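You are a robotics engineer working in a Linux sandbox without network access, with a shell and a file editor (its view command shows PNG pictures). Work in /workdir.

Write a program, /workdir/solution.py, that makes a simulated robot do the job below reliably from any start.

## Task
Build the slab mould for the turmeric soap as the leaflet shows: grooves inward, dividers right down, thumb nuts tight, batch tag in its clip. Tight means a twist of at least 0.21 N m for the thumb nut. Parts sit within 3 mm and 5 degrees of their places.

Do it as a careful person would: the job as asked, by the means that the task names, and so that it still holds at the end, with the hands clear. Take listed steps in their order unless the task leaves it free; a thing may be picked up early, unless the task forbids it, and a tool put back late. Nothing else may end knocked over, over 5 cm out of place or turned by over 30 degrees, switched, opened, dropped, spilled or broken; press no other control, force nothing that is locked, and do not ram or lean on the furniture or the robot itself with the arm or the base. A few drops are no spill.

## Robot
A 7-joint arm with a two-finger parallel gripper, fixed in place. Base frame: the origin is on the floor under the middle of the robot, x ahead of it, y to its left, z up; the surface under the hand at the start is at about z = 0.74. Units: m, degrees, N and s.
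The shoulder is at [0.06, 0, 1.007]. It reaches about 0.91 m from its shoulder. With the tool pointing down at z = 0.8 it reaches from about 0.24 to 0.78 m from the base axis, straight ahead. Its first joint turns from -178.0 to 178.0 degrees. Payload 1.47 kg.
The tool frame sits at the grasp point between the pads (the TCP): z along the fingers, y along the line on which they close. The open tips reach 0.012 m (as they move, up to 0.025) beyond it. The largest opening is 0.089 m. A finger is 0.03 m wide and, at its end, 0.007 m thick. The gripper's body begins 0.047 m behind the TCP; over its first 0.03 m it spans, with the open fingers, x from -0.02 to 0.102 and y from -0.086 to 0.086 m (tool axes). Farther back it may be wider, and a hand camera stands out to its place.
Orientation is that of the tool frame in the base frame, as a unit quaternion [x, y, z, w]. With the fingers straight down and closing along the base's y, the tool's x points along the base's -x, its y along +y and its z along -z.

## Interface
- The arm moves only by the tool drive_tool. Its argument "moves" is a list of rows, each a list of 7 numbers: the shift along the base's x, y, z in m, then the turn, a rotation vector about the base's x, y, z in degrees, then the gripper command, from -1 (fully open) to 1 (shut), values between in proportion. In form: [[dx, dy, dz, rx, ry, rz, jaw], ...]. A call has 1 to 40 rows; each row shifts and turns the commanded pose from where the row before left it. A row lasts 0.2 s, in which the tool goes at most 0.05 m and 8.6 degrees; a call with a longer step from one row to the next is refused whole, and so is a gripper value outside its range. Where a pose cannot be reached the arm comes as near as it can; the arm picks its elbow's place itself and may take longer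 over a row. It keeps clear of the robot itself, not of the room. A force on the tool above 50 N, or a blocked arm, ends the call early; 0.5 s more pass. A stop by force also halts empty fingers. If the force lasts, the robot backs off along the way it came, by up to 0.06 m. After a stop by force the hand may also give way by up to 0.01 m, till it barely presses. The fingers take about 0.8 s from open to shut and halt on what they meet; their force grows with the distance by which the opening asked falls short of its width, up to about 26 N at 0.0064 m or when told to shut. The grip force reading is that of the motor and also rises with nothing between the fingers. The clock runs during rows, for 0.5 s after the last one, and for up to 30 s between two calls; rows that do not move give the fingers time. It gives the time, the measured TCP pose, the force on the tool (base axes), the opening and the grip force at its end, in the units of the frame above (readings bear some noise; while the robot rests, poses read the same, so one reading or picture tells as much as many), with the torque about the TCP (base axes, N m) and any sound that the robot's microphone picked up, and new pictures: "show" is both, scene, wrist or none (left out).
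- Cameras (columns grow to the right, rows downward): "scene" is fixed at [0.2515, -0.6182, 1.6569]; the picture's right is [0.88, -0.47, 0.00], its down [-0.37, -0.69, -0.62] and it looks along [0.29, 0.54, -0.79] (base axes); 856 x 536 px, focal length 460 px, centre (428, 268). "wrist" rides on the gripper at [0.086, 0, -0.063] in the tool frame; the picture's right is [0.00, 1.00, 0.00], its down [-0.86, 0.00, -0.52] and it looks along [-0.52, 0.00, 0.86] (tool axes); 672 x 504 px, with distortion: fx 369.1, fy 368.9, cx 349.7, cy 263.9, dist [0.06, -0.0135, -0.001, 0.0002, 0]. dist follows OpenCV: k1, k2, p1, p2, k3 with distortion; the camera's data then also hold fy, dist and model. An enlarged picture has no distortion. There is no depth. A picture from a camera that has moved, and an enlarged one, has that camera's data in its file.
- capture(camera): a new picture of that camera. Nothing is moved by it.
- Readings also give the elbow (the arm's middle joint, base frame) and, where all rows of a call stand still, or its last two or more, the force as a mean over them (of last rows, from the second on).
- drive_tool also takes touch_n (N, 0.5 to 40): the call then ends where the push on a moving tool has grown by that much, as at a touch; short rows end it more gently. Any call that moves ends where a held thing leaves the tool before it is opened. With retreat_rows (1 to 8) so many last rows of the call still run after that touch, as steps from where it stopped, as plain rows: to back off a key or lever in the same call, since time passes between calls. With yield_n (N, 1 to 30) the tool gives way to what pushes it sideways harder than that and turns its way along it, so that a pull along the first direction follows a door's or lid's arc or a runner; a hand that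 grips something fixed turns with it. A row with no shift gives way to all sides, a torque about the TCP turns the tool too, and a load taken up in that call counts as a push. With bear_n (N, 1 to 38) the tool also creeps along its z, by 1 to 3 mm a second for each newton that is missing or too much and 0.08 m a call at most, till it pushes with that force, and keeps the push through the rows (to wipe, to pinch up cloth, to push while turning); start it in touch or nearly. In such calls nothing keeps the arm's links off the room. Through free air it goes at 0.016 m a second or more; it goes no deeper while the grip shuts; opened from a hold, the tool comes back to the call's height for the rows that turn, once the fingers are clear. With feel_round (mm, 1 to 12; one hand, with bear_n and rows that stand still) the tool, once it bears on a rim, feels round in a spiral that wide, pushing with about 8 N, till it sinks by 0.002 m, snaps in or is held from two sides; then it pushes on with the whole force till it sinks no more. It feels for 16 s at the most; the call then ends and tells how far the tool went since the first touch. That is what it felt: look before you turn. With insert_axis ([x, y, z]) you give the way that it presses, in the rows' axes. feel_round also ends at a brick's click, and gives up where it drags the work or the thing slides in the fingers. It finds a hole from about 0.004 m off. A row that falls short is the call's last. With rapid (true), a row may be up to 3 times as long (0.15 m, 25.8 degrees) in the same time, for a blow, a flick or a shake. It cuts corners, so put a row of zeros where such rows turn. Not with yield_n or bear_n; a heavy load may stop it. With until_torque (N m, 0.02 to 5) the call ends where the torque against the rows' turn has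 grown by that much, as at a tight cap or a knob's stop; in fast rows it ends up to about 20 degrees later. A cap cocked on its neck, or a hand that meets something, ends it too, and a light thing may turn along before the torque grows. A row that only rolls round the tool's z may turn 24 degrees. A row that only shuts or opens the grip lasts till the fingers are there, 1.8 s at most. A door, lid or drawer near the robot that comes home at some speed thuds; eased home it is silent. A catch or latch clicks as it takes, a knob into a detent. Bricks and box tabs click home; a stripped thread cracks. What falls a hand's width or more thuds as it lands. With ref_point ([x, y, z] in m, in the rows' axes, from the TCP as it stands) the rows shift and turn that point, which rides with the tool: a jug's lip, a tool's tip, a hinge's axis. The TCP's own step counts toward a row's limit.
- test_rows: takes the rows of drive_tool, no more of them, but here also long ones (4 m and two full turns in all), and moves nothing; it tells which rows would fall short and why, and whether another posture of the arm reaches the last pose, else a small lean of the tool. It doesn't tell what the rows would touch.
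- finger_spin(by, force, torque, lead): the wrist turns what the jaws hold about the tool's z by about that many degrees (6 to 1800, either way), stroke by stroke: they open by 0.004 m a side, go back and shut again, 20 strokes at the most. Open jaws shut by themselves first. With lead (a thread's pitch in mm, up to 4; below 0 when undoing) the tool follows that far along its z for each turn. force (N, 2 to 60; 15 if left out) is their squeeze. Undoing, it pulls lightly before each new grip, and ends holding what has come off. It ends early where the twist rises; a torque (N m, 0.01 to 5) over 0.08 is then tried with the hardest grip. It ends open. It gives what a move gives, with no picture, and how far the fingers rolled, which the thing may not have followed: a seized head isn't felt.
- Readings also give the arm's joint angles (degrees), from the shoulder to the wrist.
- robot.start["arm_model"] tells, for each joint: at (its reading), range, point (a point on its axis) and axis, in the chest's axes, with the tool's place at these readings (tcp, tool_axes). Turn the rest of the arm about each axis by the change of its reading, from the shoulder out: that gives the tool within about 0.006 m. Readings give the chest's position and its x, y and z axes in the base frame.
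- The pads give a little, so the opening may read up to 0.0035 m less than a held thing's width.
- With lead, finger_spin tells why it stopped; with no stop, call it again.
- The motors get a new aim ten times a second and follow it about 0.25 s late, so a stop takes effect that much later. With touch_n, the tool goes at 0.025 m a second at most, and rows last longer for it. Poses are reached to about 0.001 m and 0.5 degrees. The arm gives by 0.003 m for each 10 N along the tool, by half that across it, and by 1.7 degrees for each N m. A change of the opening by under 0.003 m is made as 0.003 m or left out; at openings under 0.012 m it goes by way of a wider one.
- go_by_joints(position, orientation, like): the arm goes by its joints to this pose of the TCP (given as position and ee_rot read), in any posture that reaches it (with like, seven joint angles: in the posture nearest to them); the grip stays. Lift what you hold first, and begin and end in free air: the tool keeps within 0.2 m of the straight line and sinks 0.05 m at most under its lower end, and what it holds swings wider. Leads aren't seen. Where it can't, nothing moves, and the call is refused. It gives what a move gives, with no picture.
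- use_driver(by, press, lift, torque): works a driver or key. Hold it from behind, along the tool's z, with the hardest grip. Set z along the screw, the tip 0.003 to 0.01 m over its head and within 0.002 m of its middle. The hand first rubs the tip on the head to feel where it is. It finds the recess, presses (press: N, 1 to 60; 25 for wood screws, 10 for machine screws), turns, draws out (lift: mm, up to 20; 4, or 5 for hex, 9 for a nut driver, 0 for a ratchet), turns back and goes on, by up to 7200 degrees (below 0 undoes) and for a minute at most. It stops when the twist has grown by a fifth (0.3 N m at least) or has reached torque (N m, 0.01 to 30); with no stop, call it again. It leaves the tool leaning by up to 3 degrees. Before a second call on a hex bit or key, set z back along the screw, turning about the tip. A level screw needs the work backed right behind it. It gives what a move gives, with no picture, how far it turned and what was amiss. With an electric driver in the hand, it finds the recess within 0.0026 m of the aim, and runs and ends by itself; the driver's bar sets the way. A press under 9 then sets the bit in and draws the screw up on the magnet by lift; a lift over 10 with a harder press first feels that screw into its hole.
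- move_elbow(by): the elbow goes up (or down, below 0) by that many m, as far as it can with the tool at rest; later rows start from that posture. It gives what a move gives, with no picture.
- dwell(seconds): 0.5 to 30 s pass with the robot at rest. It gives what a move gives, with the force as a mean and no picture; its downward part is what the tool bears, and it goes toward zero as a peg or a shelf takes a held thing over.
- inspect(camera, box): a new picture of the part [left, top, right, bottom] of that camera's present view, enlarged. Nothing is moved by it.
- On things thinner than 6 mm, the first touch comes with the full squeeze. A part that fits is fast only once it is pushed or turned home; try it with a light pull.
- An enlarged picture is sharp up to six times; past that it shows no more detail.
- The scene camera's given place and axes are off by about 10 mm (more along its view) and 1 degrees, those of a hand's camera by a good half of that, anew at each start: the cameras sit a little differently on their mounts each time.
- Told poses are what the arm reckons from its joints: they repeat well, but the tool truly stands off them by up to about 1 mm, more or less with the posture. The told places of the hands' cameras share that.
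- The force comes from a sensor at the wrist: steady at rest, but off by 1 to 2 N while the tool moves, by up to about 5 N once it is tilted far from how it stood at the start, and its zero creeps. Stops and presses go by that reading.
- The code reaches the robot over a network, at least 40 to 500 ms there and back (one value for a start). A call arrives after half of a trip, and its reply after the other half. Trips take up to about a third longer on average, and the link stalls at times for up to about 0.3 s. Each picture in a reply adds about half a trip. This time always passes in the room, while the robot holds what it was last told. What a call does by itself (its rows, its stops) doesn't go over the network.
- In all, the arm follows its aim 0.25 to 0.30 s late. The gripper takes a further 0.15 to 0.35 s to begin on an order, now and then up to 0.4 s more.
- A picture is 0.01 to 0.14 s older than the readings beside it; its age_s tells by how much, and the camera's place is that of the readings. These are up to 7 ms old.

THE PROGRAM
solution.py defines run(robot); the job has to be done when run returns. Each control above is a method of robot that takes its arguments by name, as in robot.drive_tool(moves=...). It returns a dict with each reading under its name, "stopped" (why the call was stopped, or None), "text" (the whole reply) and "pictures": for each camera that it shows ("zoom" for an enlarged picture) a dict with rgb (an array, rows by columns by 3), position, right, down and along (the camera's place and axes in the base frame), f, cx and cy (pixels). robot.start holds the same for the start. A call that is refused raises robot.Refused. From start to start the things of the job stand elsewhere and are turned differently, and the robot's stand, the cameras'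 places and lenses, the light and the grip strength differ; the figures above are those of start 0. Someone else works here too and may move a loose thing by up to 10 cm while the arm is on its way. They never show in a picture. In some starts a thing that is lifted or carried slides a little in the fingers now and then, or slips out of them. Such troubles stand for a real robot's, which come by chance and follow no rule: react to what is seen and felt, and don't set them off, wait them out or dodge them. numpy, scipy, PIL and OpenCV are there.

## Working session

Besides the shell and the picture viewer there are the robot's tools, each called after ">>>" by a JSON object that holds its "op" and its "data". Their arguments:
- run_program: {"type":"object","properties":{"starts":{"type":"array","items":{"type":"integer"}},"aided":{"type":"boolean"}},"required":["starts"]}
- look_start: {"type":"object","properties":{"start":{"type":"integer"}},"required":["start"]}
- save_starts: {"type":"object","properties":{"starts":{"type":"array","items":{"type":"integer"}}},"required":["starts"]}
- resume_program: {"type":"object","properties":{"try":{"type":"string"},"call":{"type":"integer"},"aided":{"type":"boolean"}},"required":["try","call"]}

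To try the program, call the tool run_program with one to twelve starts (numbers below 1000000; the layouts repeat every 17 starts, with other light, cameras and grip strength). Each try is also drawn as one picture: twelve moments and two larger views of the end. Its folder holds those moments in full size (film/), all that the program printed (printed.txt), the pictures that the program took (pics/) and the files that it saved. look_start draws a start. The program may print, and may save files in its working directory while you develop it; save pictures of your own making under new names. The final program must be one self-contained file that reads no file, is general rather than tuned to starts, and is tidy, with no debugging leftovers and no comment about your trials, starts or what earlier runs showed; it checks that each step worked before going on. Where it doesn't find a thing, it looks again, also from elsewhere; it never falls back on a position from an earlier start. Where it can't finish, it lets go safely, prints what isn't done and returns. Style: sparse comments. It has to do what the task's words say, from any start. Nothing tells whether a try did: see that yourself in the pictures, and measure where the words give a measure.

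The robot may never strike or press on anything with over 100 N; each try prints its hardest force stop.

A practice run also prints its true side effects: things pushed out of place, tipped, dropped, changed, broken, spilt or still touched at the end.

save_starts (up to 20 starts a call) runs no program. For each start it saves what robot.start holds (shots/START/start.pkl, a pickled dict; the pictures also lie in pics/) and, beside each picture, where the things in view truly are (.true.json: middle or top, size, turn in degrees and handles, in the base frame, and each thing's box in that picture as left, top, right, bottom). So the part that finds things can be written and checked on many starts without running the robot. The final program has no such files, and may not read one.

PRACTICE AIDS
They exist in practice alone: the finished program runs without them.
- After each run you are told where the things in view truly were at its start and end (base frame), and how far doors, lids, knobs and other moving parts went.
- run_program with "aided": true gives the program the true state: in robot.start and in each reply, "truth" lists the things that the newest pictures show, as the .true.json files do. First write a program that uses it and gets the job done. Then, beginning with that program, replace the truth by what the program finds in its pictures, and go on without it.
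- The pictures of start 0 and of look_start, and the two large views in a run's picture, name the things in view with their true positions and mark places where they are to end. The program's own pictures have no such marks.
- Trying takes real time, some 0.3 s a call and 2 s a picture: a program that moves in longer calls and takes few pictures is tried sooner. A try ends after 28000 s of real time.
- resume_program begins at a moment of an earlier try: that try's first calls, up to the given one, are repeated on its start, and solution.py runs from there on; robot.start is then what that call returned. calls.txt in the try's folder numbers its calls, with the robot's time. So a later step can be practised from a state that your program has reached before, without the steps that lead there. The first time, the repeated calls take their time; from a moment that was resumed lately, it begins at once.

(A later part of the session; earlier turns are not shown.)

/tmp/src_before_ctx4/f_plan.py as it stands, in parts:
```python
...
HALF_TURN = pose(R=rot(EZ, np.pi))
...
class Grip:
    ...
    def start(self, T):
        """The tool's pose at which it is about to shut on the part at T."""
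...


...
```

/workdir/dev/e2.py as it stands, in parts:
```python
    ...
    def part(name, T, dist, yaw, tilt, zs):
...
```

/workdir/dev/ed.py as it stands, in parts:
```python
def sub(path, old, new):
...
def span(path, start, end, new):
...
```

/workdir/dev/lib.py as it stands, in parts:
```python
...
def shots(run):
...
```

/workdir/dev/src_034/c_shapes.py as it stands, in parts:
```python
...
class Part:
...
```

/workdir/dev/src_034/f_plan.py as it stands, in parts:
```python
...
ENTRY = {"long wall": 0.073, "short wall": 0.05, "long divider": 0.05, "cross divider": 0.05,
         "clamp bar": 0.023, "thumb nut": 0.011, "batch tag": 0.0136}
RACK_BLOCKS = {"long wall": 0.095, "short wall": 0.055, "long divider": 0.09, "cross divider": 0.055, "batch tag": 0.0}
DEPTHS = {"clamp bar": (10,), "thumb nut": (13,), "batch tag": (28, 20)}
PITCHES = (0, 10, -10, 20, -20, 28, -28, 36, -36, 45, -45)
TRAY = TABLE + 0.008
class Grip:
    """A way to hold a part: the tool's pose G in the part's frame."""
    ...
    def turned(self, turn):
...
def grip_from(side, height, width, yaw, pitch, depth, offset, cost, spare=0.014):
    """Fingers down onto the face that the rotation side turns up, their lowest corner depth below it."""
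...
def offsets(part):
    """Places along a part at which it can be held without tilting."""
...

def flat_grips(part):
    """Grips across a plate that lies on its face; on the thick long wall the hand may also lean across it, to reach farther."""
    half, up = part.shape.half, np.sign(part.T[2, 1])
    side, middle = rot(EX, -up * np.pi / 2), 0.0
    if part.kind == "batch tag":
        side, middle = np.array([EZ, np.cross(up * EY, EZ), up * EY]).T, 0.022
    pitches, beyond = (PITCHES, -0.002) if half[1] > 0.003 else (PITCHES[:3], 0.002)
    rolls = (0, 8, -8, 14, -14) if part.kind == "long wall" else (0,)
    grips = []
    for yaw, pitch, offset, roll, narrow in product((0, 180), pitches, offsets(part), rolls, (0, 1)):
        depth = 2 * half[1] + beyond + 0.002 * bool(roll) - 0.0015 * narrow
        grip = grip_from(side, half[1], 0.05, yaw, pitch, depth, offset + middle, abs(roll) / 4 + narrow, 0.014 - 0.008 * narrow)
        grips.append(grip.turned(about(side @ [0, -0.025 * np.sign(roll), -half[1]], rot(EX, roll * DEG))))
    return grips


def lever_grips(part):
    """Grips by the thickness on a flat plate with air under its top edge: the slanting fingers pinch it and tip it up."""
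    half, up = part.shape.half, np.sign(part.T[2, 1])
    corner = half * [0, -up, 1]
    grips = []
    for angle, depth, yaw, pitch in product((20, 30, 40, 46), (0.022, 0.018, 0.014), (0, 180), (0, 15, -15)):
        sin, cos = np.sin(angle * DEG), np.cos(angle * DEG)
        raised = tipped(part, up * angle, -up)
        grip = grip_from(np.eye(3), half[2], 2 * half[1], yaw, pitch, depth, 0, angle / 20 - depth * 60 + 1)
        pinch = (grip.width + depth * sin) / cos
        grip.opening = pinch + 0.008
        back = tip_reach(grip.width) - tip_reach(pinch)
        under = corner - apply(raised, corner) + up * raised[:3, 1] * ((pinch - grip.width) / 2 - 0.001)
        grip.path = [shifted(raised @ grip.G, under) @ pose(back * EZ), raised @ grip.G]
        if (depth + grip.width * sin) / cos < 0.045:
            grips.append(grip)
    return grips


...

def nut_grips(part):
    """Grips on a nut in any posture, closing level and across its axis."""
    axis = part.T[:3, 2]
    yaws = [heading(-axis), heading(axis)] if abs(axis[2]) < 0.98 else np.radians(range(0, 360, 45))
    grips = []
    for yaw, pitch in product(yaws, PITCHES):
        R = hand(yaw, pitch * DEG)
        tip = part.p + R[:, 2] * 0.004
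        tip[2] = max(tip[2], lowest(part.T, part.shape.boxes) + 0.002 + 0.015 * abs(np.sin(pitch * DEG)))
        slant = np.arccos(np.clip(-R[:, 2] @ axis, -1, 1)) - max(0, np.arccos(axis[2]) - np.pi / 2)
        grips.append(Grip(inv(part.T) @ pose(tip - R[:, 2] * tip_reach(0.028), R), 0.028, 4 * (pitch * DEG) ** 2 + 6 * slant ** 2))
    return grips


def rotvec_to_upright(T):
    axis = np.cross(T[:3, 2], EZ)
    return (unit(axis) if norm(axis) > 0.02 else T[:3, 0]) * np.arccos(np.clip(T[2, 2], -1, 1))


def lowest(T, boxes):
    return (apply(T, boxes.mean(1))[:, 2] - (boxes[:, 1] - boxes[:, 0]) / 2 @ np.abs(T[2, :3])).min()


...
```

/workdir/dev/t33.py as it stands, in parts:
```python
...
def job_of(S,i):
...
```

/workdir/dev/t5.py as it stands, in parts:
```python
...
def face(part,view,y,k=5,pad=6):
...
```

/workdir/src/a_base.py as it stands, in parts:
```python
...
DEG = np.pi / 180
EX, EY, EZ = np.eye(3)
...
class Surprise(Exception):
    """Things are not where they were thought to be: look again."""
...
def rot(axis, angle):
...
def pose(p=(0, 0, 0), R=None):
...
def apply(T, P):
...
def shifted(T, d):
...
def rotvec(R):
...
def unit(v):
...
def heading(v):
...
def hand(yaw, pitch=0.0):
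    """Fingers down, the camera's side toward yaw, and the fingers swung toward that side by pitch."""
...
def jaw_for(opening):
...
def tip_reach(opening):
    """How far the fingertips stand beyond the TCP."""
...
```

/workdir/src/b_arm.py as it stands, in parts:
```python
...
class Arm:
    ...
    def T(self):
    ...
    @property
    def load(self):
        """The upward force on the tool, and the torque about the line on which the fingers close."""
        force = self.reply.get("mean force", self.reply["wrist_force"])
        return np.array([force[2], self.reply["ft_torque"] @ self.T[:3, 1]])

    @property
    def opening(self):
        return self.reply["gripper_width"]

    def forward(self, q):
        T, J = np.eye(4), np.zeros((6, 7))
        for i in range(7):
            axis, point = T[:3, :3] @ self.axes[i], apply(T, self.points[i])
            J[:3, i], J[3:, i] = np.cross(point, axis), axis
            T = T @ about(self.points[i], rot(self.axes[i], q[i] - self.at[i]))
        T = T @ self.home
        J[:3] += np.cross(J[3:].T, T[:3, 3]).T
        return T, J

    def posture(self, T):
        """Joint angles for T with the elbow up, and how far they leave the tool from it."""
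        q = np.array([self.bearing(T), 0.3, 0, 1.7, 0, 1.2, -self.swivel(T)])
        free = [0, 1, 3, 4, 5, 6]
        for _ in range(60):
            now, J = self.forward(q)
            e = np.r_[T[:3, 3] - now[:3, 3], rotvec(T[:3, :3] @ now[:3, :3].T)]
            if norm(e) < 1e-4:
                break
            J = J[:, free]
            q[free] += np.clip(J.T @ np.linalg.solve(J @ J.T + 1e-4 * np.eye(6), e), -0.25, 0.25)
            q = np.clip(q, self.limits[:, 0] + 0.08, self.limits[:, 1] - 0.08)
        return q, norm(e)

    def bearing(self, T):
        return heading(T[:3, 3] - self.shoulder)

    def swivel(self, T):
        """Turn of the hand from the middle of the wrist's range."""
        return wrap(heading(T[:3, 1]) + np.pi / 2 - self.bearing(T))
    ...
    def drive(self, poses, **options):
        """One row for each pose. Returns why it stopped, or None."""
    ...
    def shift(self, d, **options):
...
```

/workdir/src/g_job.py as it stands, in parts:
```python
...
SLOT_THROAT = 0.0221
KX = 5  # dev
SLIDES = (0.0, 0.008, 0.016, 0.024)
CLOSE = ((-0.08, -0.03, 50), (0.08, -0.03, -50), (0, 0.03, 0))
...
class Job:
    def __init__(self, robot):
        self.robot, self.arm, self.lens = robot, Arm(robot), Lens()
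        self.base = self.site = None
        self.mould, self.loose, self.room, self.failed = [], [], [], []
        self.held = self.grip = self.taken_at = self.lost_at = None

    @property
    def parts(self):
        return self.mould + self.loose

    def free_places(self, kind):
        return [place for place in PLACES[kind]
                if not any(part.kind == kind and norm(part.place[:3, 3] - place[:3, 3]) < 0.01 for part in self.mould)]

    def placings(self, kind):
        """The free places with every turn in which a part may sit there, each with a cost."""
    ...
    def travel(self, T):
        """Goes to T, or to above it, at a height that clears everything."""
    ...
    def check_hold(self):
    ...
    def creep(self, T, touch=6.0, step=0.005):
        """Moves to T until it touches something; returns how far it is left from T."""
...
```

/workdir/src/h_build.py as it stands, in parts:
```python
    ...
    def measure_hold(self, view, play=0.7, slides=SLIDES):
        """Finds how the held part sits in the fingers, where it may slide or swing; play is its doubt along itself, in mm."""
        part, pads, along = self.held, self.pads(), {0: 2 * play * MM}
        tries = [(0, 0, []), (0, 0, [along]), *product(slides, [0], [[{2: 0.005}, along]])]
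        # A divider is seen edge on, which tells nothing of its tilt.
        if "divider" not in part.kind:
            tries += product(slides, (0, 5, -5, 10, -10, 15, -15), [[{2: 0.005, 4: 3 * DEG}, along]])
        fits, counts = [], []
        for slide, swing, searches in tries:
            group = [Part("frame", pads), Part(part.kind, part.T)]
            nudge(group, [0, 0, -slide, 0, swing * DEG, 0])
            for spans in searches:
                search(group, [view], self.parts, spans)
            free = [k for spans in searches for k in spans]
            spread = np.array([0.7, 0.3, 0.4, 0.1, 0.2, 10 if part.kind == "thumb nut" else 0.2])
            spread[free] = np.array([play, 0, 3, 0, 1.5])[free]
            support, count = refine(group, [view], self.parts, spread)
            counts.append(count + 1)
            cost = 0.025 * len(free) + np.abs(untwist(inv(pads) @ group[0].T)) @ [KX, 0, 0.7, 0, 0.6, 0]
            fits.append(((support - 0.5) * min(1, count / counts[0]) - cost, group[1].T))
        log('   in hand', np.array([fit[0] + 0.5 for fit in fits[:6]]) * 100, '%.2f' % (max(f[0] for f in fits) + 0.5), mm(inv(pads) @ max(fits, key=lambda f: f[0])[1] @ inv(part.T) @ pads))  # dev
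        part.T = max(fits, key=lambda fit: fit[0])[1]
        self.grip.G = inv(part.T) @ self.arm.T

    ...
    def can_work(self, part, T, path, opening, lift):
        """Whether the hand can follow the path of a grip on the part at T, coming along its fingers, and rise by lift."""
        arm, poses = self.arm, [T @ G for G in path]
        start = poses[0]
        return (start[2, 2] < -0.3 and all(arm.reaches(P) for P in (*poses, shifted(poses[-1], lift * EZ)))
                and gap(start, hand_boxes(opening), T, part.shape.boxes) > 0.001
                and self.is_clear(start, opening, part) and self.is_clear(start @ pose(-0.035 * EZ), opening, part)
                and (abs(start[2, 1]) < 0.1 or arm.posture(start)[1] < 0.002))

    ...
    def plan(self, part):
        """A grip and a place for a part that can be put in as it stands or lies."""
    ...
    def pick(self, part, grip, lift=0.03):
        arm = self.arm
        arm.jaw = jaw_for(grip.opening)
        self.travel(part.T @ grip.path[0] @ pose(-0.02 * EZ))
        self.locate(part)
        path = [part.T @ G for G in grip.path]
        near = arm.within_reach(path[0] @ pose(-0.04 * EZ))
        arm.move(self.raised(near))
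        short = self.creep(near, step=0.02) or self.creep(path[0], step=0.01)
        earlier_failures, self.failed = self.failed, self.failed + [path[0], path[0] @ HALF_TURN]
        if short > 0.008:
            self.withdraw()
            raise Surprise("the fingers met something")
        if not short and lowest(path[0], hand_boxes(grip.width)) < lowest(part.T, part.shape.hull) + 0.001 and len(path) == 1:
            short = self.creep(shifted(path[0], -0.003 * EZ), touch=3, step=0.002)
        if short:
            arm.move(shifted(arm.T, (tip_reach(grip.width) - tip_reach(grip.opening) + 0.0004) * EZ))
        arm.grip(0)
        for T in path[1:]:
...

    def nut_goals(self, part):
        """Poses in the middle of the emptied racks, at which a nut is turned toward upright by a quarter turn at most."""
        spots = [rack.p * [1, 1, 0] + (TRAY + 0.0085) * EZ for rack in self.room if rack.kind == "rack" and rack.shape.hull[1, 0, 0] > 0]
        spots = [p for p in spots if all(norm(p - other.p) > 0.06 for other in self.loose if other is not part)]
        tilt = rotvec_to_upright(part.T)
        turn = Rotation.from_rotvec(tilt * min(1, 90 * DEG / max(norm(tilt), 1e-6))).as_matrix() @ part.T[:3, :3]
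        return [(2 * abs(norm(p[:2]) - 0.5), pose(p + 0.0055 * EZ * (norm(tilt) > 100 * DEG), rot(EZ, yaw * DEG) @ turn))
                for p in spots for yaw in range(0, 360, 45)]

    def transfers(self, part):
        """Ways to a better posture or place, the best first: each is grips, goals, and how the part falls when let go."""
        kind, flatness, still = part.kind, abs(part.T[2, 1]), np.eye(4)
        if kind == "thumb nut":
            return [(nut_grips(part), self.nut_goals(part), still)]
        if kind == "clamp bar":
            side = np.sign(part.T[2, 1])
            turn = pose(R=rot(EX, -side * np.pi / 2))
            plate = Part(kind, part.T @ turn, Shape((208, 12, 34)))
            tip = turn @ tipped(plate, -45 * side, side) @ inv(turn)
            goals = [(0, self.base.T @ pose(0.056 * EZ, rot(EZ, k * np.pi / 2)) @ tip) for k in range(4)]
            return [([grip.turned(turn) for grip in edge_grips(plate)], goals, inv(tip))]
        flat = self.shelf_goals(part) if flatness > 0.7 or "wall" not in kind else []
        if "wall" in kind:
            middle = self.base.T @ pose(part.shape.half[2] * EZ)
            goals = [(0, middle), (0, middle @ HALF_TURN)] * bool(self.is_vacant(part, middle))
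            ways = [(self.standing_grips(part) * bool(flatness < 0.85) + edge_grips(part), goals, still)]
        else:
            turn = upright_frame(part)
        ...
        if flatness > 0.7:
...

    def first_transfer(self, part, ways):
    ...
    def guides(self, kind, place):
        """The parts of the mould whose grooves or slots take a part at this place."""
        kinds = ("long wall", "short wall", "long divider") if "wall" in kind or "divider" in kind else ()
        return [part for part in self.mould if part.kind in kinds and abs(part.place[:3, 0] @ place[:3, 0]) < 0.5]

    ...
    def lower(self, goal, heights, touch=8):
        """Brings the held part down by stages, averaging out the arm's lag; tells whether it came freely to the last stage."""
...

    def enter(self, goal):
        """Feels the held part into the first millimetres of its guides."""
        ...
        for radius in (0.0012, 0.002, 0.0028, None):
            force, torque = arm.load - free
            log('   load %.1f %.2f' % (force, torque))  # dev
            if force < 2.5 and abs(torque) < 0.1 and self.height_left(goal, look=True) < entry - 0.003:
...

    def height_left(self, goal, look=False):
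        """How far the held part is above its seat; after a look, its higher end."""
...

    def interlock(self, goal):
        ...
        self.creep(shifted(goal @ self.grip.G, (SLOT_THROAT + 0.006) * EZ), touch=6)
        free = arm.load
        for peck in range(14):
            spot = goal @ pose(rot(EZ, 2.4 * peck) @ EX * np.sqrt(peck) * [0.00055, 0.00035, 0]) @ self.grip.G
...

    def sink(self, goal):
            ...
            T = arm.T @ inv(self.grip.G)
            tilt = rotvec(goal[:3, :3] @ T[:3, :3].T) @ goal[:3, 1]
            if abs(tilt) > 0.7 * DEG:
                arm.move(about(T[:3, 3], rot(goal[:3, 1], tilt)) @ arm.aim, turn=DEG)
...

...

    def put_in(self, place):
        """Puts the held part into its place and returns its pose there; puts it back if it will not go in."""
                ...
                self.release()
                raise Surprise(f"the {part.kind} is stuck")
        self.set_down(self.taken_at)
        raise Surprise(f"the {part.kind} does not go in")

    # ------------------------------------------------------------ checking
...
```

```bash
cd /workdir/dev && cat > e5.py <<'EOF'
from ed import *
sub('g_job.py','KX = 5  # dev\n','')
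sub('h_build.py','[KX, 0, 0.7','[5, 0, 0.7')
span('b_arm.py','''    @property
    def load(self):''','''    @property
    def opening''','')
span('h_build.py','    def enter(self, goal):','    def height_left(','''    def load(self):
        """The upward force on the held part, and the torque about the middle of its foot that would swing it."""
        reply, tool = self.arm.reply, self.arm.T
        force = reply.get("mean force", reply["wrist_force"])
        foot = apply(tool @ inv(self.grip.G), -self.held.shape.half[2] * EZ) - tool[:3, 3]
        return np.array([force[2], (reply["ft_torque"] - np.cross(foot, force)) @ tool[:3, 1]])

    def rub(self, radius, torque):
        """Rubs the held part round on what it bears on; an end that bears on a wall stands out farther than was thought."""
        arm, pads, share = self.arm, self.pads(), np.arange(1, 13) / 12
        drift = -0.0012 * EZ
        if abs(torque) > 0.12 and self.held.kind in GUIDED:
            drift = np.sign(torque) * (radius - 0.0012) * EX
            self.grip.G = self.grip.G @ pose(arm.T[:3, :3].T @ pads[:3, :3] @ drift)
        eight = np.sin(2 * np.pi * np.outer(share, [1, 2, 0])) * radius + np.outer(share, drift)
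        poses = [shifted(arm.aim, pads[:3, :3] @ step) for step in eight]
        arm.drive(poses + poses[-1:] * 4)

    def enter(self, goal):
        """Feels the held part into the first millimetres of its guides."""
        entry, free, radii = ENTRY[self.held.kind], self.load(), [0.0012, 0.002, 0.0028, 0.0028]
        if not self.lower(goal, entry + np.array([0.011, 0.005, -0.003])):
            return False
        for _ in range(12):
            force, torque = self.load() - free
            log('   load %.1f %.2f' % (force, torque))  # dev
            if force > 4 or force > 1 and abs(torque) > 0.12:
                if not radii:
                    break
                self.rub(radii.pop(0), torque)
            elif force > 2.5 or self.height_left(goal) > entry - 0.005 or self.height_left(goal, look=True) > entry - 0.003:
                self.arm.shift(-0.003 * EZ, step=0.0015, rest=4)
            else:
                return True
            self.check_hold()
        return False

''')
sub('h_build.py','''        free = arm.load
        for peck''','''        free = self.load()
        for peck''')
sub('h_build.py','''            force, torque = arm.load - free
            log('   peck''','''            force, torque = self.load() - free
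            log('   peck''')
sub('h_build.py','''        kinds = ("long wall", "short wall", "long divider") if "wall" in kind or "divider" in kind else ()
''','''        kinds = ("long wall", "short wall", "long divider") if kind in GUIDED else ()
''')
sub('f_plan.py','RACK_BLOCKS =','GUIDED = ("short wall", "long divider", "cross divider")\nRACK_BLOCKS =')
sub('h_build.py','''            tilt = rotvec(goal[:3, :3] @ T[:3, :3].T) @ goal[:3, 1]
''','''            tilt = np.clip(rotvec(goal[:3, :3] @ T[:3, :3].T) @ goal[:3, 1], -0.1, 0.1)
''')
sub('h_build.py','''    def put_in(self, place):''','''    def square_up(self, goal):
        """Presses the held divider onto a wall that runs its way, which levels it in the fingers and tells its height."""
        arm, grip = self.arm, self.grip
        for wall in self.mould:
            top = pose(wall.p + 0.05 * EZ, goal[:3, :3])
            parallel = "wall" in wall.kind and abs(wall.T[:3, 0] @ goal[:3, 0]) > 0.5
            if parallel and self.can_work(self.held, top, [grip.G], grip.width + 0.004, 0.04):
                self.travel(shifted(top @ grip.G, 0.04 * EZ))
                self.creep(shifted(top @ grip.G, 0.035 * EZ), step=0.02)
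                if self.creep(shifted(top @ grip.G, -0.02 * EZ), touch=9, step=0.003):
                    grip.G = shifted(grip.G, self.height_left(top) * EZ)
                arm.shift(0.03 * EZ, step=0.01)
                return

    def put_in(self, place):''')
sub('h_build.py','''                raise Surprise(f"the {part.kind} is stuck")
''','''                raise Surprise(f"the {part.kind} is stuck")
            if "divider" in part.kind:
                self.square_up(goal)
''')
sub('h_build.py','''        arm.jaw = jaw_for(grip.opening)
        self.travel(part.T @ grip.path[0] @ pose(-0.02 * EZ))
''','''        arm.jaw, start = jaw_for(grip.opening), part.T @ grip.path[0]
        earlier_failures, self.failed = self.failed, self.failed + [start, start @ HALF_TURN]
        self.travel(start @ pose(-0.02 * EZ))
''')
sub('h_build.py','''        earlier_failures, self.failed = self.failed, self.failed + [path[0], path[0] @ HALF_TURN]
''','')
span('f_plan.py','def flat_grips(part):','def lever_grips','''def flat_grips(part):
    """Grips across a plate that lies on its face."""
    half, up = part.shape.half, np.sign(part.T[2, 1])
    side, middle = rot(EX, -up * np.pi / 2), 0.0
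    if part.kind == "batch tag":
        side, middle = np.array([EZ, np.cross(up * EY, EZ), up * EY]).T, 0.022
    pitches, depth = (PITCHES, 2 * half[1] - 0.002) if half[1] > 0.003 else (PITCHES[:3], 2 * half[1] + 0.002)
    return [grip_from(side, half[1], 0.05, yaw, pitch, depth - 0.0015 * narrow, offset + middle, narrow, 0.014 - 0.008 * narrow)
            for yaw, pitch, offset, narrow in product((0, 180), pitches, offsets(part), (0, 1))]


''')
EOF
python e5.py; grep -n "arm.load\|\.support" ../src/h_build.py | cut -c1-150; cat a.py; cd ..; dev/seg.sh 034_start185 14 30 | cut -c1-520
```

```text
10:        log('   examined %.2f' % part.support, mm(inv(T) @ part.T), part.T[2, :3] * 100)  # dev
11:        if part.support < CREDIBLE:
28:        if support < 0.65 * part.support:
510:        trial.support, count = refine([trial], views, others, [1, 1, 2, 0.5, 0.5, 10 if nut else 0.5])
511:        log('   check %.2f %d' % (trial.support, count), mm(inv(self.base.T @ part.place) @ trial.T))  # dev
512:        if trial.support < 0.75:
515:            log('   recheck %.2f' % trial.support, mm(inv(self.base.T @ part.place) @ trial.T))  # dev
516:        if trial.support > 0.55 and self.offset(trial, part.place) < FIT:
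542:        if astray.support < 0.62:
579:            if part.support < SURE or part.T[2, 2] < 0.98:
from t23 import *
S=shots('034_start183'); V,mould,wanted,earlier=setup(S,93,103)
plan=Plan(mould[0].T,(-0.72,-0.3),(0.72,0.3))
im=[unexplained(v,'dark',mould) for v in V]
sec=plan.section(V,im,TABLE+0.016)
G=upright_parts('thumb nut',plan,V,mould,TABLE)
for g in G:
    p=measure('thumb nut',[g.T],V,mould); print(g.p*1e3,apply(inv(mould[0].T),g.p)*1e3,p.p*1e3,p.T[2,2],p.support)
f=lambda a:cv2.cvtColor(np.where(np.isnan(a),100,a*255).astype(np.uint8),cv2.COLOR_GRAY2RGB)
save('/tmp/m.png',tile([f(im[k]) for k in (6,7,8,9)]+[f(sec[0][::-1,288:]),f(sec[1][::-1,288:])],3))

# thumb nut [349.2 -20.2 -3.2] [0 0 100] cost 0.00 G [0 0 19.9] z [0 0 -100] 945s |<98> |locate 0.92 82 [0.5 -0.6 0 0 0 -0.2] |gripped 28.1 short 0.0 |<99> |hand 0.89 [1.7 -0.1 -0.3 0 0.2 0 ] |<100> |hand 0.85 [0.2 0 0.2 0 0 0.1] |left 9.5 |felt  |stopped in row 3: it sank and bears again, or is held from two sides; the commanded pose is now the measured one |left 4.7 |spin ; fingers rolled: 1090.0; strokes: 7 z 851.6 |spin ; fingers rolled: 890.0; strokes: 6 z 849.2 |spin ; fingers rolled: 183.0; strokes: 4; stopp
# thumb nut [401.9 -89.2 -3.4] [0 0 100] cost 0.00 G [0 0 19.9] z [0 0 -100] 1174s |<103> |locate 0.94 82 [1.1 -0.2 -0.1 0 0 0.5] |gripped 28.1 short 0.0 |<104> |hand 0.86 [1.2 -0.1 0 0 0.1 0.5] |<105> |hand 0.87 [-0.4 0.1 -0.4 0 0.2 -0.2] |left 9.9 |felt  |stopped in row 3: it sank and bears again, or is held from two sides; the commanded pose is now the measured one |left 4.9 |spin ; fingers rolled: 1170.0; strokes: 7 z 852.1 |spin ; fingers rolled: 900.0; strokes: 6 z 848.1 |spin ; fingers rolled: 109.0; strokes
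# rearrange thumb nut [(array([256.2, -143.8, -5.7]), array([-0.6, 2. , -100 ]))] |transfer cost 6.92 [-6.2 10.7 -21.6 38.7 -22.4 115.8] open 42 1 |<108> |locate 0.81 99 [0.6 0 0.1 0 0 0.2] |gripped 25.9 short 0.0 |<109> |hand 0.88 [5.4 0.1 0 0 0 -4.5] |<112> |examined 0.80 [-0.9 -0.4 0.4 -8.8 77.1 20 ] [8. 99.6 3.5]
# rearrange thumb nut [(array([229.2, 96.8, 0.6]), array([8. , 99.6, 3.5]))] |drag [-0.7 30 0 ] [0 0 -100] |<113> |locate 0.74 96 [-2.1 0.2 -0.3 0 -0.4 0 ] |<116> |examined 0.75 [-1.6 2.6 -13.6 -1.2 -3.4 4.2] [15.6 98.7 4.8]
# rearrange thumb nut [(array([212.8, 97.2, 2.5]), array([15.6, 98.7, 4.8]))] |drag [-5.8 -169.9 0 ] [0 0 -100] |<117> |locate 0.77 93 [-5.1 0.5 5.7 -0.1 -0.8 0 ] |<120> |examined 0.36 [-2.5 0.6 2.2 1.6 1.9 -7.6] [2.3 99.9 2.4]
SURPRISE the thumb nut is not where it was thought to be |<127> |refused |<130> |survey bt91 tn87 10 seat [7.1 -2. -3.3 0.6 -0.1 -0.1] cpu 108s mem 205MB |<133> |examined 0.84 [1. -1.2 0.4 -2.4 -1.4 -1.7] [-32.6 94.6 0.1]
# rearrange thumb nut [(array([236.6, 96.7, -0.1]), array([-32.6, 94.6, 0.1]))] |drag [-4.4 -29.7 0 ] [0 0 -100] |<134> |locate 0.86 94 [-0.1 0 0 -0.2 0.6 0 ] |<137> |examined 0.61 [-7.1 -1.3 -4.5 53.8 -108.1 54.3] [-10.8 69.7 -70.9]
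SURPRISE the thumb nut is not where it was thought to be |<144> |refused |<147> |survey bt91 tn88 10 seat [7.1 -2. -3.3 0.6 -0.1 -0.1] cpu 127s mem 206MB |<150> |examined 0.83 [1. -0.9 0.6 -3.7 -0.5 0.3] [-32.3 94.6 0.3]
# rearrange thumb nut [(array([247.3, 95.9, -0.4]), array([-32.3, 94.6, 0.3]))] |drag [5.5 29.5 0 ] [0 0 -100] |<151> |locate 0.81 93 [-1.4 -0.5 0.5 -0.3 0.8 0 ] |<154> |examined 0.69 [5.8 2.3 3.3 -52.8 63.4 42.6] [-4.7 69.5 71.7]
# rearrange thumb nut [(array([223.3, 95.5, -0.2]), array([-4.7, 69.5, 71.7]))] |transfer cost 1.43 [-0.5 7.4 21.4 114.3 122.3 -16.3] open 42 1 |<155> |locate 0.66 94 [-0.2 -1.7 1.6 0 0.5 0.5] |gripped 17.3 short 0.0
SURPRISE the fingers missed the thumb nut |<162> |refused |<165> |survey bt93 tn84 10 seat [7.1 -2. -3.3 0.6 -0.1 -0.1] cpu 149s mem 206MB |<168> |examined 0.84 [0.7 0 0.3 0.1 1.2 -2.6] [-31. 95. -3.1]
# rearrange thumb nut [(array([234.3, 91. , 0.7]), array([-31. , 95. , -3.1]))] |drag [12. 27.5 0 ] [0 0 -100] |<169> |locate 0.81 96 [-0.8 -0.3 0.5 -0.5 1.4 0 ] |<172> |examined 0.72 [8.2 -1.7 1. -38.9 -41.4 7. ] [6.1 72.3 68.8]
# rearrange thumb nut [(array([212.6, 98. , -3.5]), array([6.1, 72.3, 68.8]))] |drag [-14.7 -58.2 0 ] [0 0 -100] |<173> |locate 0.67 90 [4.6 -2.3 2.1 0 0.4 0.4] |<176> |examined 0.71 [-6.1 -13.9 5. 2.6 3.2 -17. ] [-19.5 73.4 65.1]
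# rearrange thumb nut [(array([257.5, 84. , -10.4]), array([-19.5, 73.4, 65.1]))] |drag [27.9 11.1 0 ] [0 0 -100] |<177> |locate 0.78 92 [-6.5 -3. 1.5 0.3 -1.3 -1.2] |<180> |examined 0.78 [4.2 4.4 1.9 -15.3 42.3 55.2] [-3.3 64.3 76.5]
# rearrange thumb nut [(array([248.2, 107.3, -6.8]), array([-3.3, 64.3, 76.5]))] |transfer cost 1.22 [-0.3 6.2 22.2 117.6 123.9 -12.5] open 42 1 |<181> |locate 0.77 93 [2.7 -3.7 3.2 0 0 0 ] |gripped 29.2 short 3.5 |<182> |hand 0.80 [1.5 0.3 0 0 0 -3.8] |<185> |examined 0.92 [4.1 6.1 2.9 0 0 -7.4] [0 0 100]
# thumb nut [449. 103.3 -1.9] [0 0 100] cost 0.00 G [0 0 19.9] z [0 0 -100] 1976s |<186> |locate 0.92 82 [-0.1 0.1 -0.1 0 0 -0.1] |gripped 28.1 short 0.0 |<187> |hand 0.77 [0.6 0 -0.2 0 0.1 0.3] |<188> |hand 0.86 [0.3 -0.1 -0.3 0 0.1 0.2] |left 10.8 |felt  |stopped in row 3: it sank and bears again, or is held from two sides; the commanded pose is now the measured one |left 5.5 |spin ; fingers rolled: 1050.0; strokes: 7 z 853.2 |spin ; fingers rolled: 900.0; strokes: 6 z 849.1 |spin ; fingers rolled: 233.0; strokes
# batch tag [446.2 -64.2 29.6] [0.3 -0.1 100 ] cost 0.00 G [0 0 37.8] z [0 0 -100] 2200s |<191> |locate 0.88 65 [-0.1 0.3 0 0 0 0 ] |gripped 2.7 short 0.0 |<192> |hand 0.93 [0.7 -0.1 0 0 -0.1 0 ] |<193> |hand 0.87 [-0.1 0.2 0.1 0 0.2 0 ] |load -0.7 -0.05 |<194> |hand 0.91 [0 0 0.1 0 0.1 0 ] |left 7.7 |left -0.3 |<197> |check 0.70 188 [0.2 1.7 -2. -0.4 0 0.1] |recheck 0.91 [0.3 2.3 0.1 -2.5 0 0.2] |NOT IN PLACE
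# batch tag [-0.6 -113.7 40.8] [0.3 -4.6 99.9] cost 0.00 G [0 0 37.8] z [0 0 -100] 2254s |<198> |locate 0.93 55 [-0.2 -0.3 0 0 0 -0.1] |gripped 2.7 short 0.0 |<199> |hand 0.94 [0.1 0 0.1 0 0.1 0 ] |<200> |hand 0.88 [0.1 -0.2 0.1 0 0 0 ] |load 0.0 0.01 |<201> |hand 0.89 [0.1 0.2 0 0 0 0 ] |left 7.6 |left 0.1 |<204> |check 0.91 186 [0 -0.2 0.2 0.2 0 -0.1] |<205> |DONE 2312s cpu 171s mem 206MB
```

```bash
cd /workdir/dev && cat > e5.py <<'EOF'
from ed import *
span('h_build.py','    def nut_goals(self, part):','    def transfers(','''    def nut_goals(self, part):
        """Poses in the middle of the emptied racks, at which a nut is turned toward upright by a quarter turn at most."""
        spots = [rack.p * [1, 1, 0] + (TRAY + 0.0085) * EZ for rack in self.room if rack.kind == "rack" and rack.shape.hull[1, 0, 0] > 0]
        spots = [p for p in spots if all(norm(p - other.p) > 0.06 for other in self.loose if other is not part)]
        tilt = rotvec_to_upright(part.T)
        turn = Rotation.from_rotvec(tilt * min(1, 90 * DEG / max(norm(tilt), 1e-6))).as_matrix() @ part.T[:3, :3]
        goals = [(2 * abs(norm(p[:2]) - 0.5) + 8 * max(0, 0.33 - norm(p - self.base.p)), pose(p, rot(EZ, yaw * DEG) @ turn))
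                 for p in spots for yaw in range(0, 360, 45)]
        if norm(tilt) < 100 * DEG:
            return goals
        halfway = [(cost, Part(part.kind, shifted(T, 0.0055 * EZ))) for cost, T in sorted(goals, key=lambda goal: goal[0])[:32]]
        return [(cost, nut.T) for cost, nut in halfway if self.first_transfer(nut, self.transfers(nut))]

''')
sub('f_plan.py','''    for yaw, pitch in product(yaws, PITCHES):
        R = hand(yaw, pitch * DEG)''','''    for yaw, pitch in product(yaws, (*PITCHES, 62)):
        R = hand(yaw, pitch * DEG)''')
EOF
python e5.py; cat > b.py <<'EOF'
from t33 import *
import time
S=shots('034_start185')
for i in (108,113):
    job=job_of(S,i); part=[p for p in job.loose if p.kind=='thumb nut'][0]; t=time.time()
    ways=job.transfers(part); tr=job.first_transfer(part,ways); print(i,len(ways[0][1]),time.time()-t,(inv(job.site)@part.T)[:3,2:].T)
    if tr: print(tr[0].cost,(part.T@tr[0].G)[:3,2],(inv(job.site)@tr[1])[:3,2:].T,(tr[1]@tr[0].G)[:3,2])
EOF
python b.py; python shw.py 034_start185:106 034_start185:111o 034_start185:170o 034_start185:179o
```

```text
108 10 2.6981520652770996 [[ 0.02 -0.01 -1.  ]
 [ 0.26 -0.14 -0.01]]
113 80 0.076507568359375 [[-1.   -0.07  0.03]
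 [ 0.23  0.1   0.  ]]
```

View /tmp/m.png

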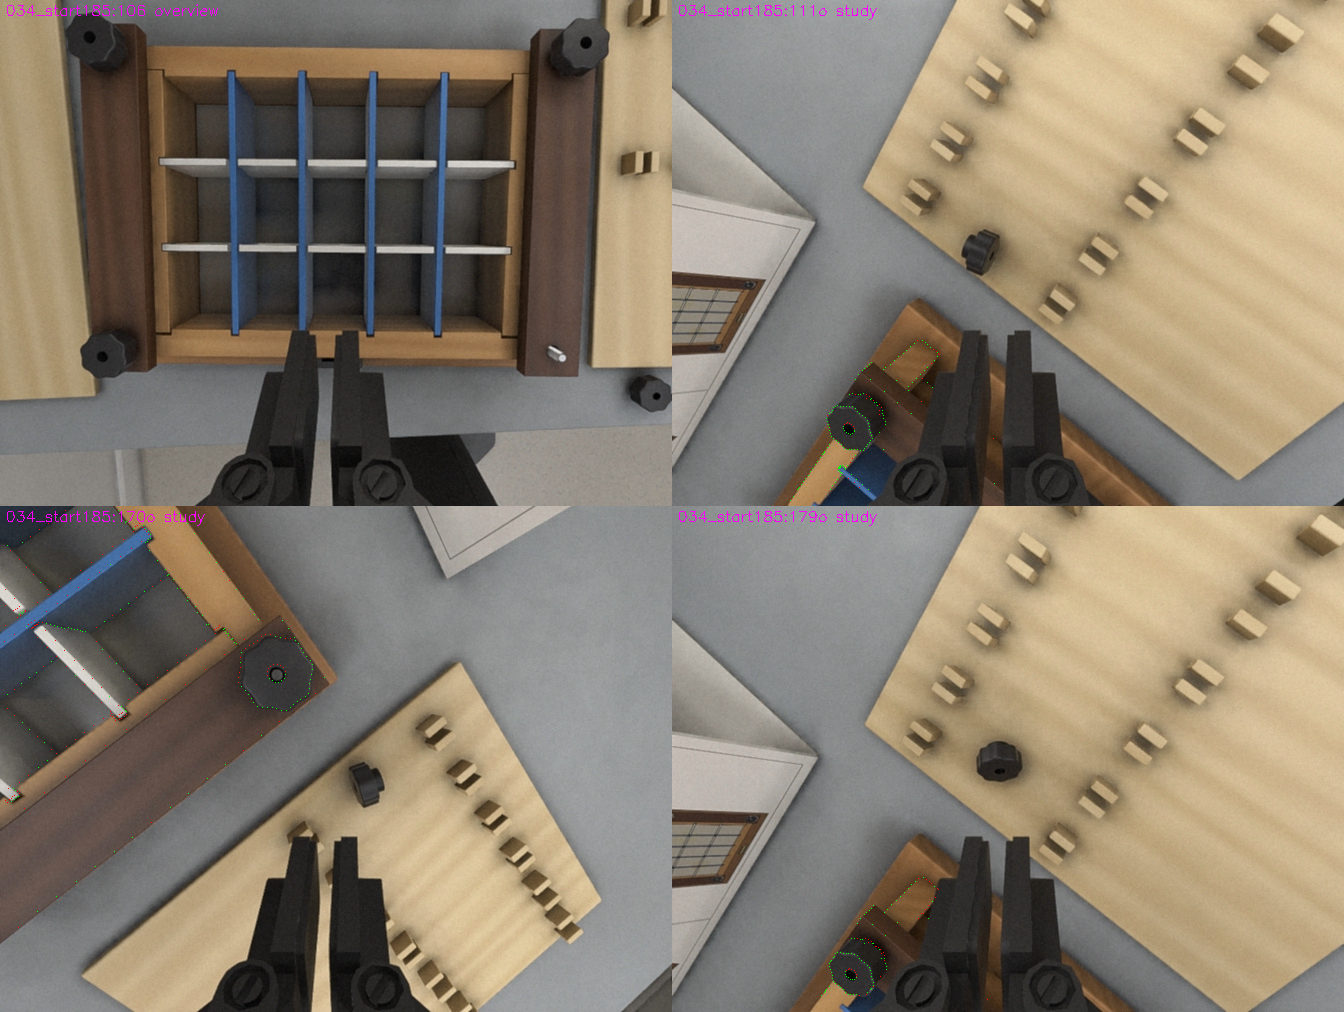

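```bash
cd /workdir/dev && cat > e5.py <<'EOF'
from ed import *
span('h_build.py','    def nut_goals(self, part):','    def transfers(','''    def nut_transfers(self, part):
        """Ways to set a nut down in the middle of an emptied rack: upright, or else on its side with its axis toward the arm."""
        tilt, lean = np.arccos(np.clip(part.T[2, 2], -1, 1)), np.cross(part.T[:3, 2], EZ)
        lobes = [rot(EZ, heading(part.T[:3, 0]) + k * np.pi / 4) @ EX for k in range(8)]
        hinges = [unit(lean)] if norm(lean) > 0.12 else sorted(lobes, key=lambda lobe: abs(lobe @ part.p))
        spots = [rack.p * [1, 1, 0] + TRAY * EZ for rack in self.room if rack.kind == "rack" and rack.shape.hull[1, 0, 0] > 0]
        spots = [(2 * abs(norm(p[:2]) - 0.58) + 8 * max(0, 0.33 - norm(p - self.base.p)), p) for p in spots
                 if all(norm(p - other.p) > 0.06 for other in self.loose if other is not part)]
        ways = []
        for (rest, height, count), hinge in product(((0, 0.0085, 8), (np.pi / 2, 0.014, 2)), hinges):
            if -30 * DEG < tilt - rest < 100 * DEG:
                R = rot(EZ, np.pi / 2 - heading(hinge)) @ rot(hinge, tilt - rest) @ part.T[:3, :3]
                goals = [(cost, pose(p + height * EZ, rot(EZ, heading(p) + 2 * np.pi * k / count) @ R))
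                         for cost, p in spots for k in range(count)]
                ways.append((nut_grips(part, hinge), goals, np.eye(4)))
        return ways

''')
sub('h_build.py','return [(nut_grips(part), self.nut_goals(part), still)]','return self.nut_transfers(part)')
span('f_plan.py','def nut_grips(part):','        R = hand(yaw, pitch * DEG)\n        tip = part.p','''def nut_grips(part, hinge):
    """Grips on a nut in any posture that close along the level line about which it is to be turned."""
    axis, grips = part.T[:3, 2], []
    for yaw, pitch in product(heading(hinge) + np.radians([90, -90]), (*PITCHES, 62)):
''')
span('f_plan.py','def rotvec_to_upright','def lowest','')
EOF
python e5.py; cat > b.py <<'EOF'
from t33 import *
import time
def go(job,part):
    out=[]
    for _ in range(3):
        if job.plan(part): return out+['ok']
        ways=job.transfers(part); tr=job.first_transfer(part,ways)
        if not tr: return out+['NONE']
        a,b=part.T@tr[0].G,tr[1]@tr[0].G
        out.append('%.0f/%.0f(%.0f)>%.0f/%.0f(%.0f) @%s'%(np.arcsin(a[2,0])/DEG,job.arm.swivel(a)/DEG,job.arm.posture(a)[1]*1e3,np.arcsin(b[2,0])/DEG,job.arm.swivel(b)/DEG,job.arm.posture(b)[1]*1e3,np.round((inv(job.site)@tr[1])[:2,3]*100)))
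        part.T=tr[1]
    return out
S=shots('034_start185')
for i in (108,113):
    job=job_of(S,i); part=[p for p in job.loose if p.kind=='thumb nut'][0]; t=time.time(); print(go(job,part),time.time()-t)
rng=np.random.default_rng(0)
for run in ('034_start180','033_start178','034_start194'):
    S=shots(run); i=next(k for k,s in enumerate(S) if s['name']=='locate' and sum(p[2] is not None for p in s['parts'])==12)
    for n,tilt in enumerate((180,90,90,45,180,90,135,90)):
        job=job_of(S,i); part=[p for p in job.loose if p.kind=='thumb nut'][n%4]
        part.T=pose(part.p+.0055*EZ*(tilt<180),rot(EZ,rng.uniform(0,7))@rot(EX,tilt*DEG)); print(run[9:],tilt,go(job,part))
EOF
python b.py
```

```text
['-36/1(0)>53/2(0) @[35. 10.]', '-20/1(0)>-18/2(0) @[35. 10.]', '-20/2(0)>-20/2(0) @[35. 10.]'] 0.15994000434875488
['10/-82(0)>12/2(0) @[35. 10.]', '62/2(0)>-28/1(0) @[31. 10.]', 'ok'] 0.13503241539001465
180 180 ['62/21(48)>-28/2(0) @[31. 10.]', '62/2(0)>-28/2(0) @[31. 10.]', 'ok']
180 90 ['62/61(0)>62/2(0) @[31. 10.]', '-36/2(0)>-36/2(0) @[31. 10.]', '-36/2(0)>-36/2(0) @[31. 10.]']
180 90 ['45/131(0)>45/2(0) @[31. 10.]', '62/2(0)>-28/2(0) @[31. 10.]', 'ok']
180 45 ['-28/-52(0)>17/-43(0) @[31. 10.]', 'ok']
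180 180 ['62/1(0)>-28/2(0) @[31. 10.]', '62/2(0)>-28/2(0) @[31. 10.]', 'ok']
180 90 ['28/138(0)>28/2(0) @[31. 10.]', '62/2(0)>-28/2(0) @[31. 10.]', 'ok']
180 135 ['20/-4(0)>-25/2(0) @[31. 10.]', '62/2(0)>-28/2(0) @[31. 10.]', 'ok']
180 90 ['62/56(0)>-28/2(0) @[31. 10.]', 'ok']
178 180 ['-36/-18(0)>54/-3(0) @[-34.  -4.]', '-10/-3(0)>-10/-3(0) @[-34.  -4.]', '-10/-3(0)>-10/-3(0) @[-34.  -4.]']
178 90 ['45/132(0)>45/-3(0) @[-34.  -4.]', '62/-3(0)>-28/-91(0) @[-34.  -4.]', 'ok']
178 90 ['28/95(0)>28/-3(0) @[-34.  -4.]', '62/-3(0)>-28/-91(0) @[-34.  -4.]', 'ok']
178 45 ['20/137(0)>-25/86(0) @[-34.  -4.]', 'ok']
178 180 ['-28/17(0)>62/-3(0) @[-34.  -4.]', '-10/-3(0)>-10/-3(0) @[-34.  -4.]', '-10/-3(0)>-10/-3(0) @[-34.  -4.]']
178 90 ['45/131(0)>45/-3(0) @[-34.  -4.]', '62/-3(0)>-28/-91(0) @[-34.  -4.]', 'ok']
178 135 ['62/61(0)>17/-3(0) @[-34.  -4.]', '62/-3(0)>-28/-91(0) @[-34.  -4.]', 'ok']
178 90 ['10/-154(0)>10/-3(0) @[-34.  -4.]', '62/-3(0)>-28/-91(0) @[-34.  -4.]', 'ok']
194 180 ['-36/-159(0)>54/-6(36) @[-33.  -1.]', '-20/-5(0)>-20/-5(0) @[-33.  -1.]', '-20/-5(0)>-20/-5(0) @[-33.  -1.]']
194 90 ['62/-54(0)>-28/-49(0) @[-33.  -1.]', 'ok']
194 90 ['36/-157(0)>36/-6(0) @[-33.  -1.]', '62/-6(81)>-28/-49(0) @[-33.  -1.]', 'ok']
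194 45 ['10/-118(0)>-35/83(0) @[-33.  -1.]', 'ok']
194 180 ['-28/1(0)>62/-6(85) @[-33.  -1.]', '-20/-5(0)>-20/-5(0) @[-33.  -1.]', '-20/-5(0)>-20/-5(0) @[-33.  -1.]']
194 90 ['20/140(0)>20/-6(0) @[-33.  -1.]', '62/-6(81)>-28/-49(0) @[-33.  -1.]', 'ok']
194 135 ['45/-8(0)>0/-6(0) @[-33.  -1.]', '62/-6(81)>-28/-49(0) @[-33.  -1.]', 'ok']
194 90 ['10/-28(0)>10/-6(0) @[-33.  -1.]', '62/-6(81)>-28/-49(0) @[-33.  -1.]', 'ok']allsrc:1097: RuntimeWarning: invalid value encountered in arccos
```

```bash
cd /workdir/dev && cat > e5.py <<'EOF'
from ed import *
span('f_plan.py','def nut_grips(part, hinge):','def lowest','''def nut_grips(part, hinge, turn):
    """Grips on a nut in any posture that close along the level line about which it is to be turned."""
    later_up, grips = rot(hinge, -turn) @ EZ, []
    for yaw, pitch in product(heading(hinge) + np.radians([90, -90]), np.radians([*PITCHES, 54, 62])):
        R = hand(yaw, pitch)
        tip = R[:, 2] * 0.004
        for up in (EZ, later_up):
            below = np.interp(abs(up @ part.T[:3, 2]), [0, 0.7], [0.011, 0.0075])
            tip = tip + up * max(0, 0.015 * abs(R[:, 0] @ up) - below - tip @ up)
        slant = np.arccos(np.clip(-R[:, 2] @ later_up, -1, 1))
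        grips.append(Grip(inv(part.T) @ pose(part.p + tip - R[:, 2] * tip_reach(0.028), R), 0.028, 5 * (pitch ** 2 + slant ** 2)))
    return grips


''')
sub('h_build.py','nut_grips(part, hinge)','nut_grips(part, hinge, tilt - rest)')
sub('h_build.py','(abs(start[2, 1]) < 0.1 or arm.posture','(abs(start[2, 1]) < 0.1 and start[2, 2] < -0.68 or arm.posture')
EOF
python e5.py; python b.py; cat > c.py <<'EOF'
from lib import *
for tilt,turn in ((180,90),(90,90),(45,45)):
    p=Part('thumb nut',pose(R=rot(EX,tilt*DEG)))
    for g in sorted(nut_grips(p,-EX,turn*DEG),key=lambda g:g.cost)[:6]:
        T=inv(g.G); print(tilt,'pitch %.0f'%(np.arcsin((p.T@g.G)[2,0])/DEG),'rim line in tool (x, depth from tip)',[(round(q[0]*1e3,1),round((tip_reach(.028)-q[2])*1e3,1)) for q in apply(T,[[0,0,-.0035],[0,0,.0085]]).tolist()])
EOF
python c.py
```

```text
['-36/1(0)>53/2(0) @[35. 10.]', '-20/1(0)>72/-50(0) @[-32.   0.]', 'ok'] 0.09303665161132812
['0/-81(0)>2/2(0) @[35. 10.]', '62/2(0)>-28/1(0) @[31. 10.]', 'ok'] 0.15888214111328125
180 180 ['54/21(0)>-36/2(0) @[31. 10.]', '54/2(0)>-36/2(0) @[31. 10.]', 'ok']
180 90 ['62/61(0)>62/2(0) @[31. 10.]', '-36/2(0)>54/2(0) @[31. 10.]', 'ok']
180 90 ['-28/-49(0)>62/2(0) @[31. 10.]', 'ok']
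180 45 ['-20/-52(0)>25/-43(0) @[31. 10.]', 'ok']
180 180 ['54/1(0)>-36/2(0) @[31. 10.]', '54/2(0)>-36/2(0) @[31. 10.]', 'ok']
180 90 ['10/-43(0)>10/2(0) @[31. 10.]', '-36/2(0)>54/2(0) @[31. 10.]', 'ok']
180 135 ['20/-4(0)>-25/2(0) @[31. 10.]', '54/2(0)>-36/2(0) @[31. 10.]', 'ok']
180 90 ['54/56(0)>-36/2(0) @[31. 10.]', 'ok']
178 180 ['-36/-18(0)>54/-3(0) @[-34.  -4.]', '-0/-3(0)>-0/-3(0) @[-34.  -4.]', '-0/-3(0)>-0/-3(0) @[-34.  -4.]']
178 90 ['-28/-48(0)>62/-3(0) @[-34.  -4.]', 'ok']
178 90 ['0/94(0)>0/-3(0) @[-34.  -4.]', '54/-3(0)>-36/-91(0) @[-34.  -4.]', 'ok']
178 45 ['-0/-43(0)>45/-3(0) @[-34.  -4.]', 'ok']
178 180 ['-20/17(0)>70/-3(0) @[-30.  -4.]', '-0/-3(0)>0/-3(0) @[-34.  -4.]', '0/-3(0)>0/-3(0) @[-34.  -4.]']
178 90 ['-28/-49(0)>62/-49(0) @[-34.  -4.]', 'ok']
178 135 ['28/60(0)>-17/-3(0) @[-30.  -4.]', '54/-3(0)>-36/-91(0) @[-34.  -4.]', 'ok']
178 90 ['10/26(0)>10/-3(0) @[-34.  -4.]', '0/-3(0)>-0/-3(0) @[-34.  -4.]', '-0/-3(0)>-0/-3(0) @[-34.  -4.]']
194 180 ['-36/-159(0)>54/-1(0) @[36.  7.]', '0/-1(0)>0/-6(0) @[-33.  -1.]', '-20/-5(0)>70/-6(0) @[-29.  -1.]']
194 90 ['54/-55(0)>-36/-49(0) @[-29.  -1.]', 'ok']
194 90 ['-36/23(0)>54/-1(0) @[36.  7.]', 'ok']
194 45 ['-0/62(0)>45/-52(0) @[-33.  -1.]', 'ok']
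194 180 ['-20/-43(0)>70/-6(0) @[-29.  -1.]', '-20/-5(0)>70/-6(0) @[-29.  -1.]', 'ok']
194 90 ['10/-40(0)>10/-6(0) @[-33.  -1.]', '-20/-5(0)>70/-6(0) @[-29.  -1.]', 'ok']
194 135 ['28/-8(0)>-17/-5(0) @[-33.  -1.]', '-0/-6(0)>0/-6(0) @[-33.  -1.]', '0/-6(0)>0/-6(0) @[-33.  -1.]']
194 90 ['0/-27(0)>0/-6(0) @[-33.  -1.]', '-0/-6(0)>-0/-6(0) @[-33.  -1.]', '-0/-6(0)>-0/-6(0) @[-33.  -1.]']
180 pitch -45 rim line in tool (x, depth from tip) [(0.0, np.float64(0.6)), (8.5, np.float64(-7.9))]
180 pitch 45 rim line in tool (x, depth from tip) [(-0.0, np.float64(0.6)), (-8.5, np.float64(-7.9))]
180 pitch -36 rim line in tool (x, depth from tip) [(-2.2, np.float64(1.1)), (4.9, np.float64(-8.6))]
180 pitch 36 rim line in tool (x, depth from tip) [(2.2, np.float64(1.1)), (-4.9, np.float64(-8.6))]
180 pitch 54 rim line in tool (x, depth from tip) [(-2.2, np.float64(1.1)), (-11.9, np.float64(-6.0))]
180 pitch -28 rim line in tool (x, depth from tip) [(-3.8, np.float64(2.4)), (1.8, np.float64(-8.2))]
90 pitch -45 rim line in tool (x, depth from tip) [(-4.9, np.float64(-4.4)), (3.5, np.float64(4.1))]
90 pitch 45 rim line in tool (x, depth from tip) [(4.9, np.float64(-4.4)), (-3.5, np.float64(4.1))]
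90 pitch -36 rim line in tool (x, depth from tip) [(-7.9, np.float64(-3.0)), (1.8, np.float64(4.0))]
90 pitch 36 rim line in tool (x, depth from tip) [(7.9, np.float64(-3.0)), (-1.8, np.float64(4.0))]
90 pitch 54 rim line in tool (x, depth from tip) [(1.9, np.float64(-4.6)), (-5.1, np.float64(5.1))]
90 pitch -28 rim line in tool (x, depth from tip) [(-9.8, np.float64(-1.2)), (0.8, np.float64(4.4))]
45 pitch -20 rim line in tool (x, depth from tip) [(-1.6, np.float64(-1.8)), (3.4, np.float64(9.1))]
45 pitch 20 rim line in tool (x, depth from tip) [(1.6, np.float64(-1.8)), (-3.4, np.float64(9.1))]
45 pitch -28 rim line in tool (x, depth from tip) [(0.4, np.float64(-2.1)), (3.9, np.float64(9.4))]
45 pitch 28 rim line in tool (x, depth from tip) [(-0.4, np.float64(-2.1)), (-3.9, np.float64(9.4))]
45 pitch -10 rim line in tool (x, depth from tip) [(-4.5, np.float64(-2.5)), (2.4, np.float64(7.4))]
45 pitch 10 rim line in tool (x, depth from tip) [(4.5, np.float64(-2.5)), (-2.4, np.float64(7.4))]
```

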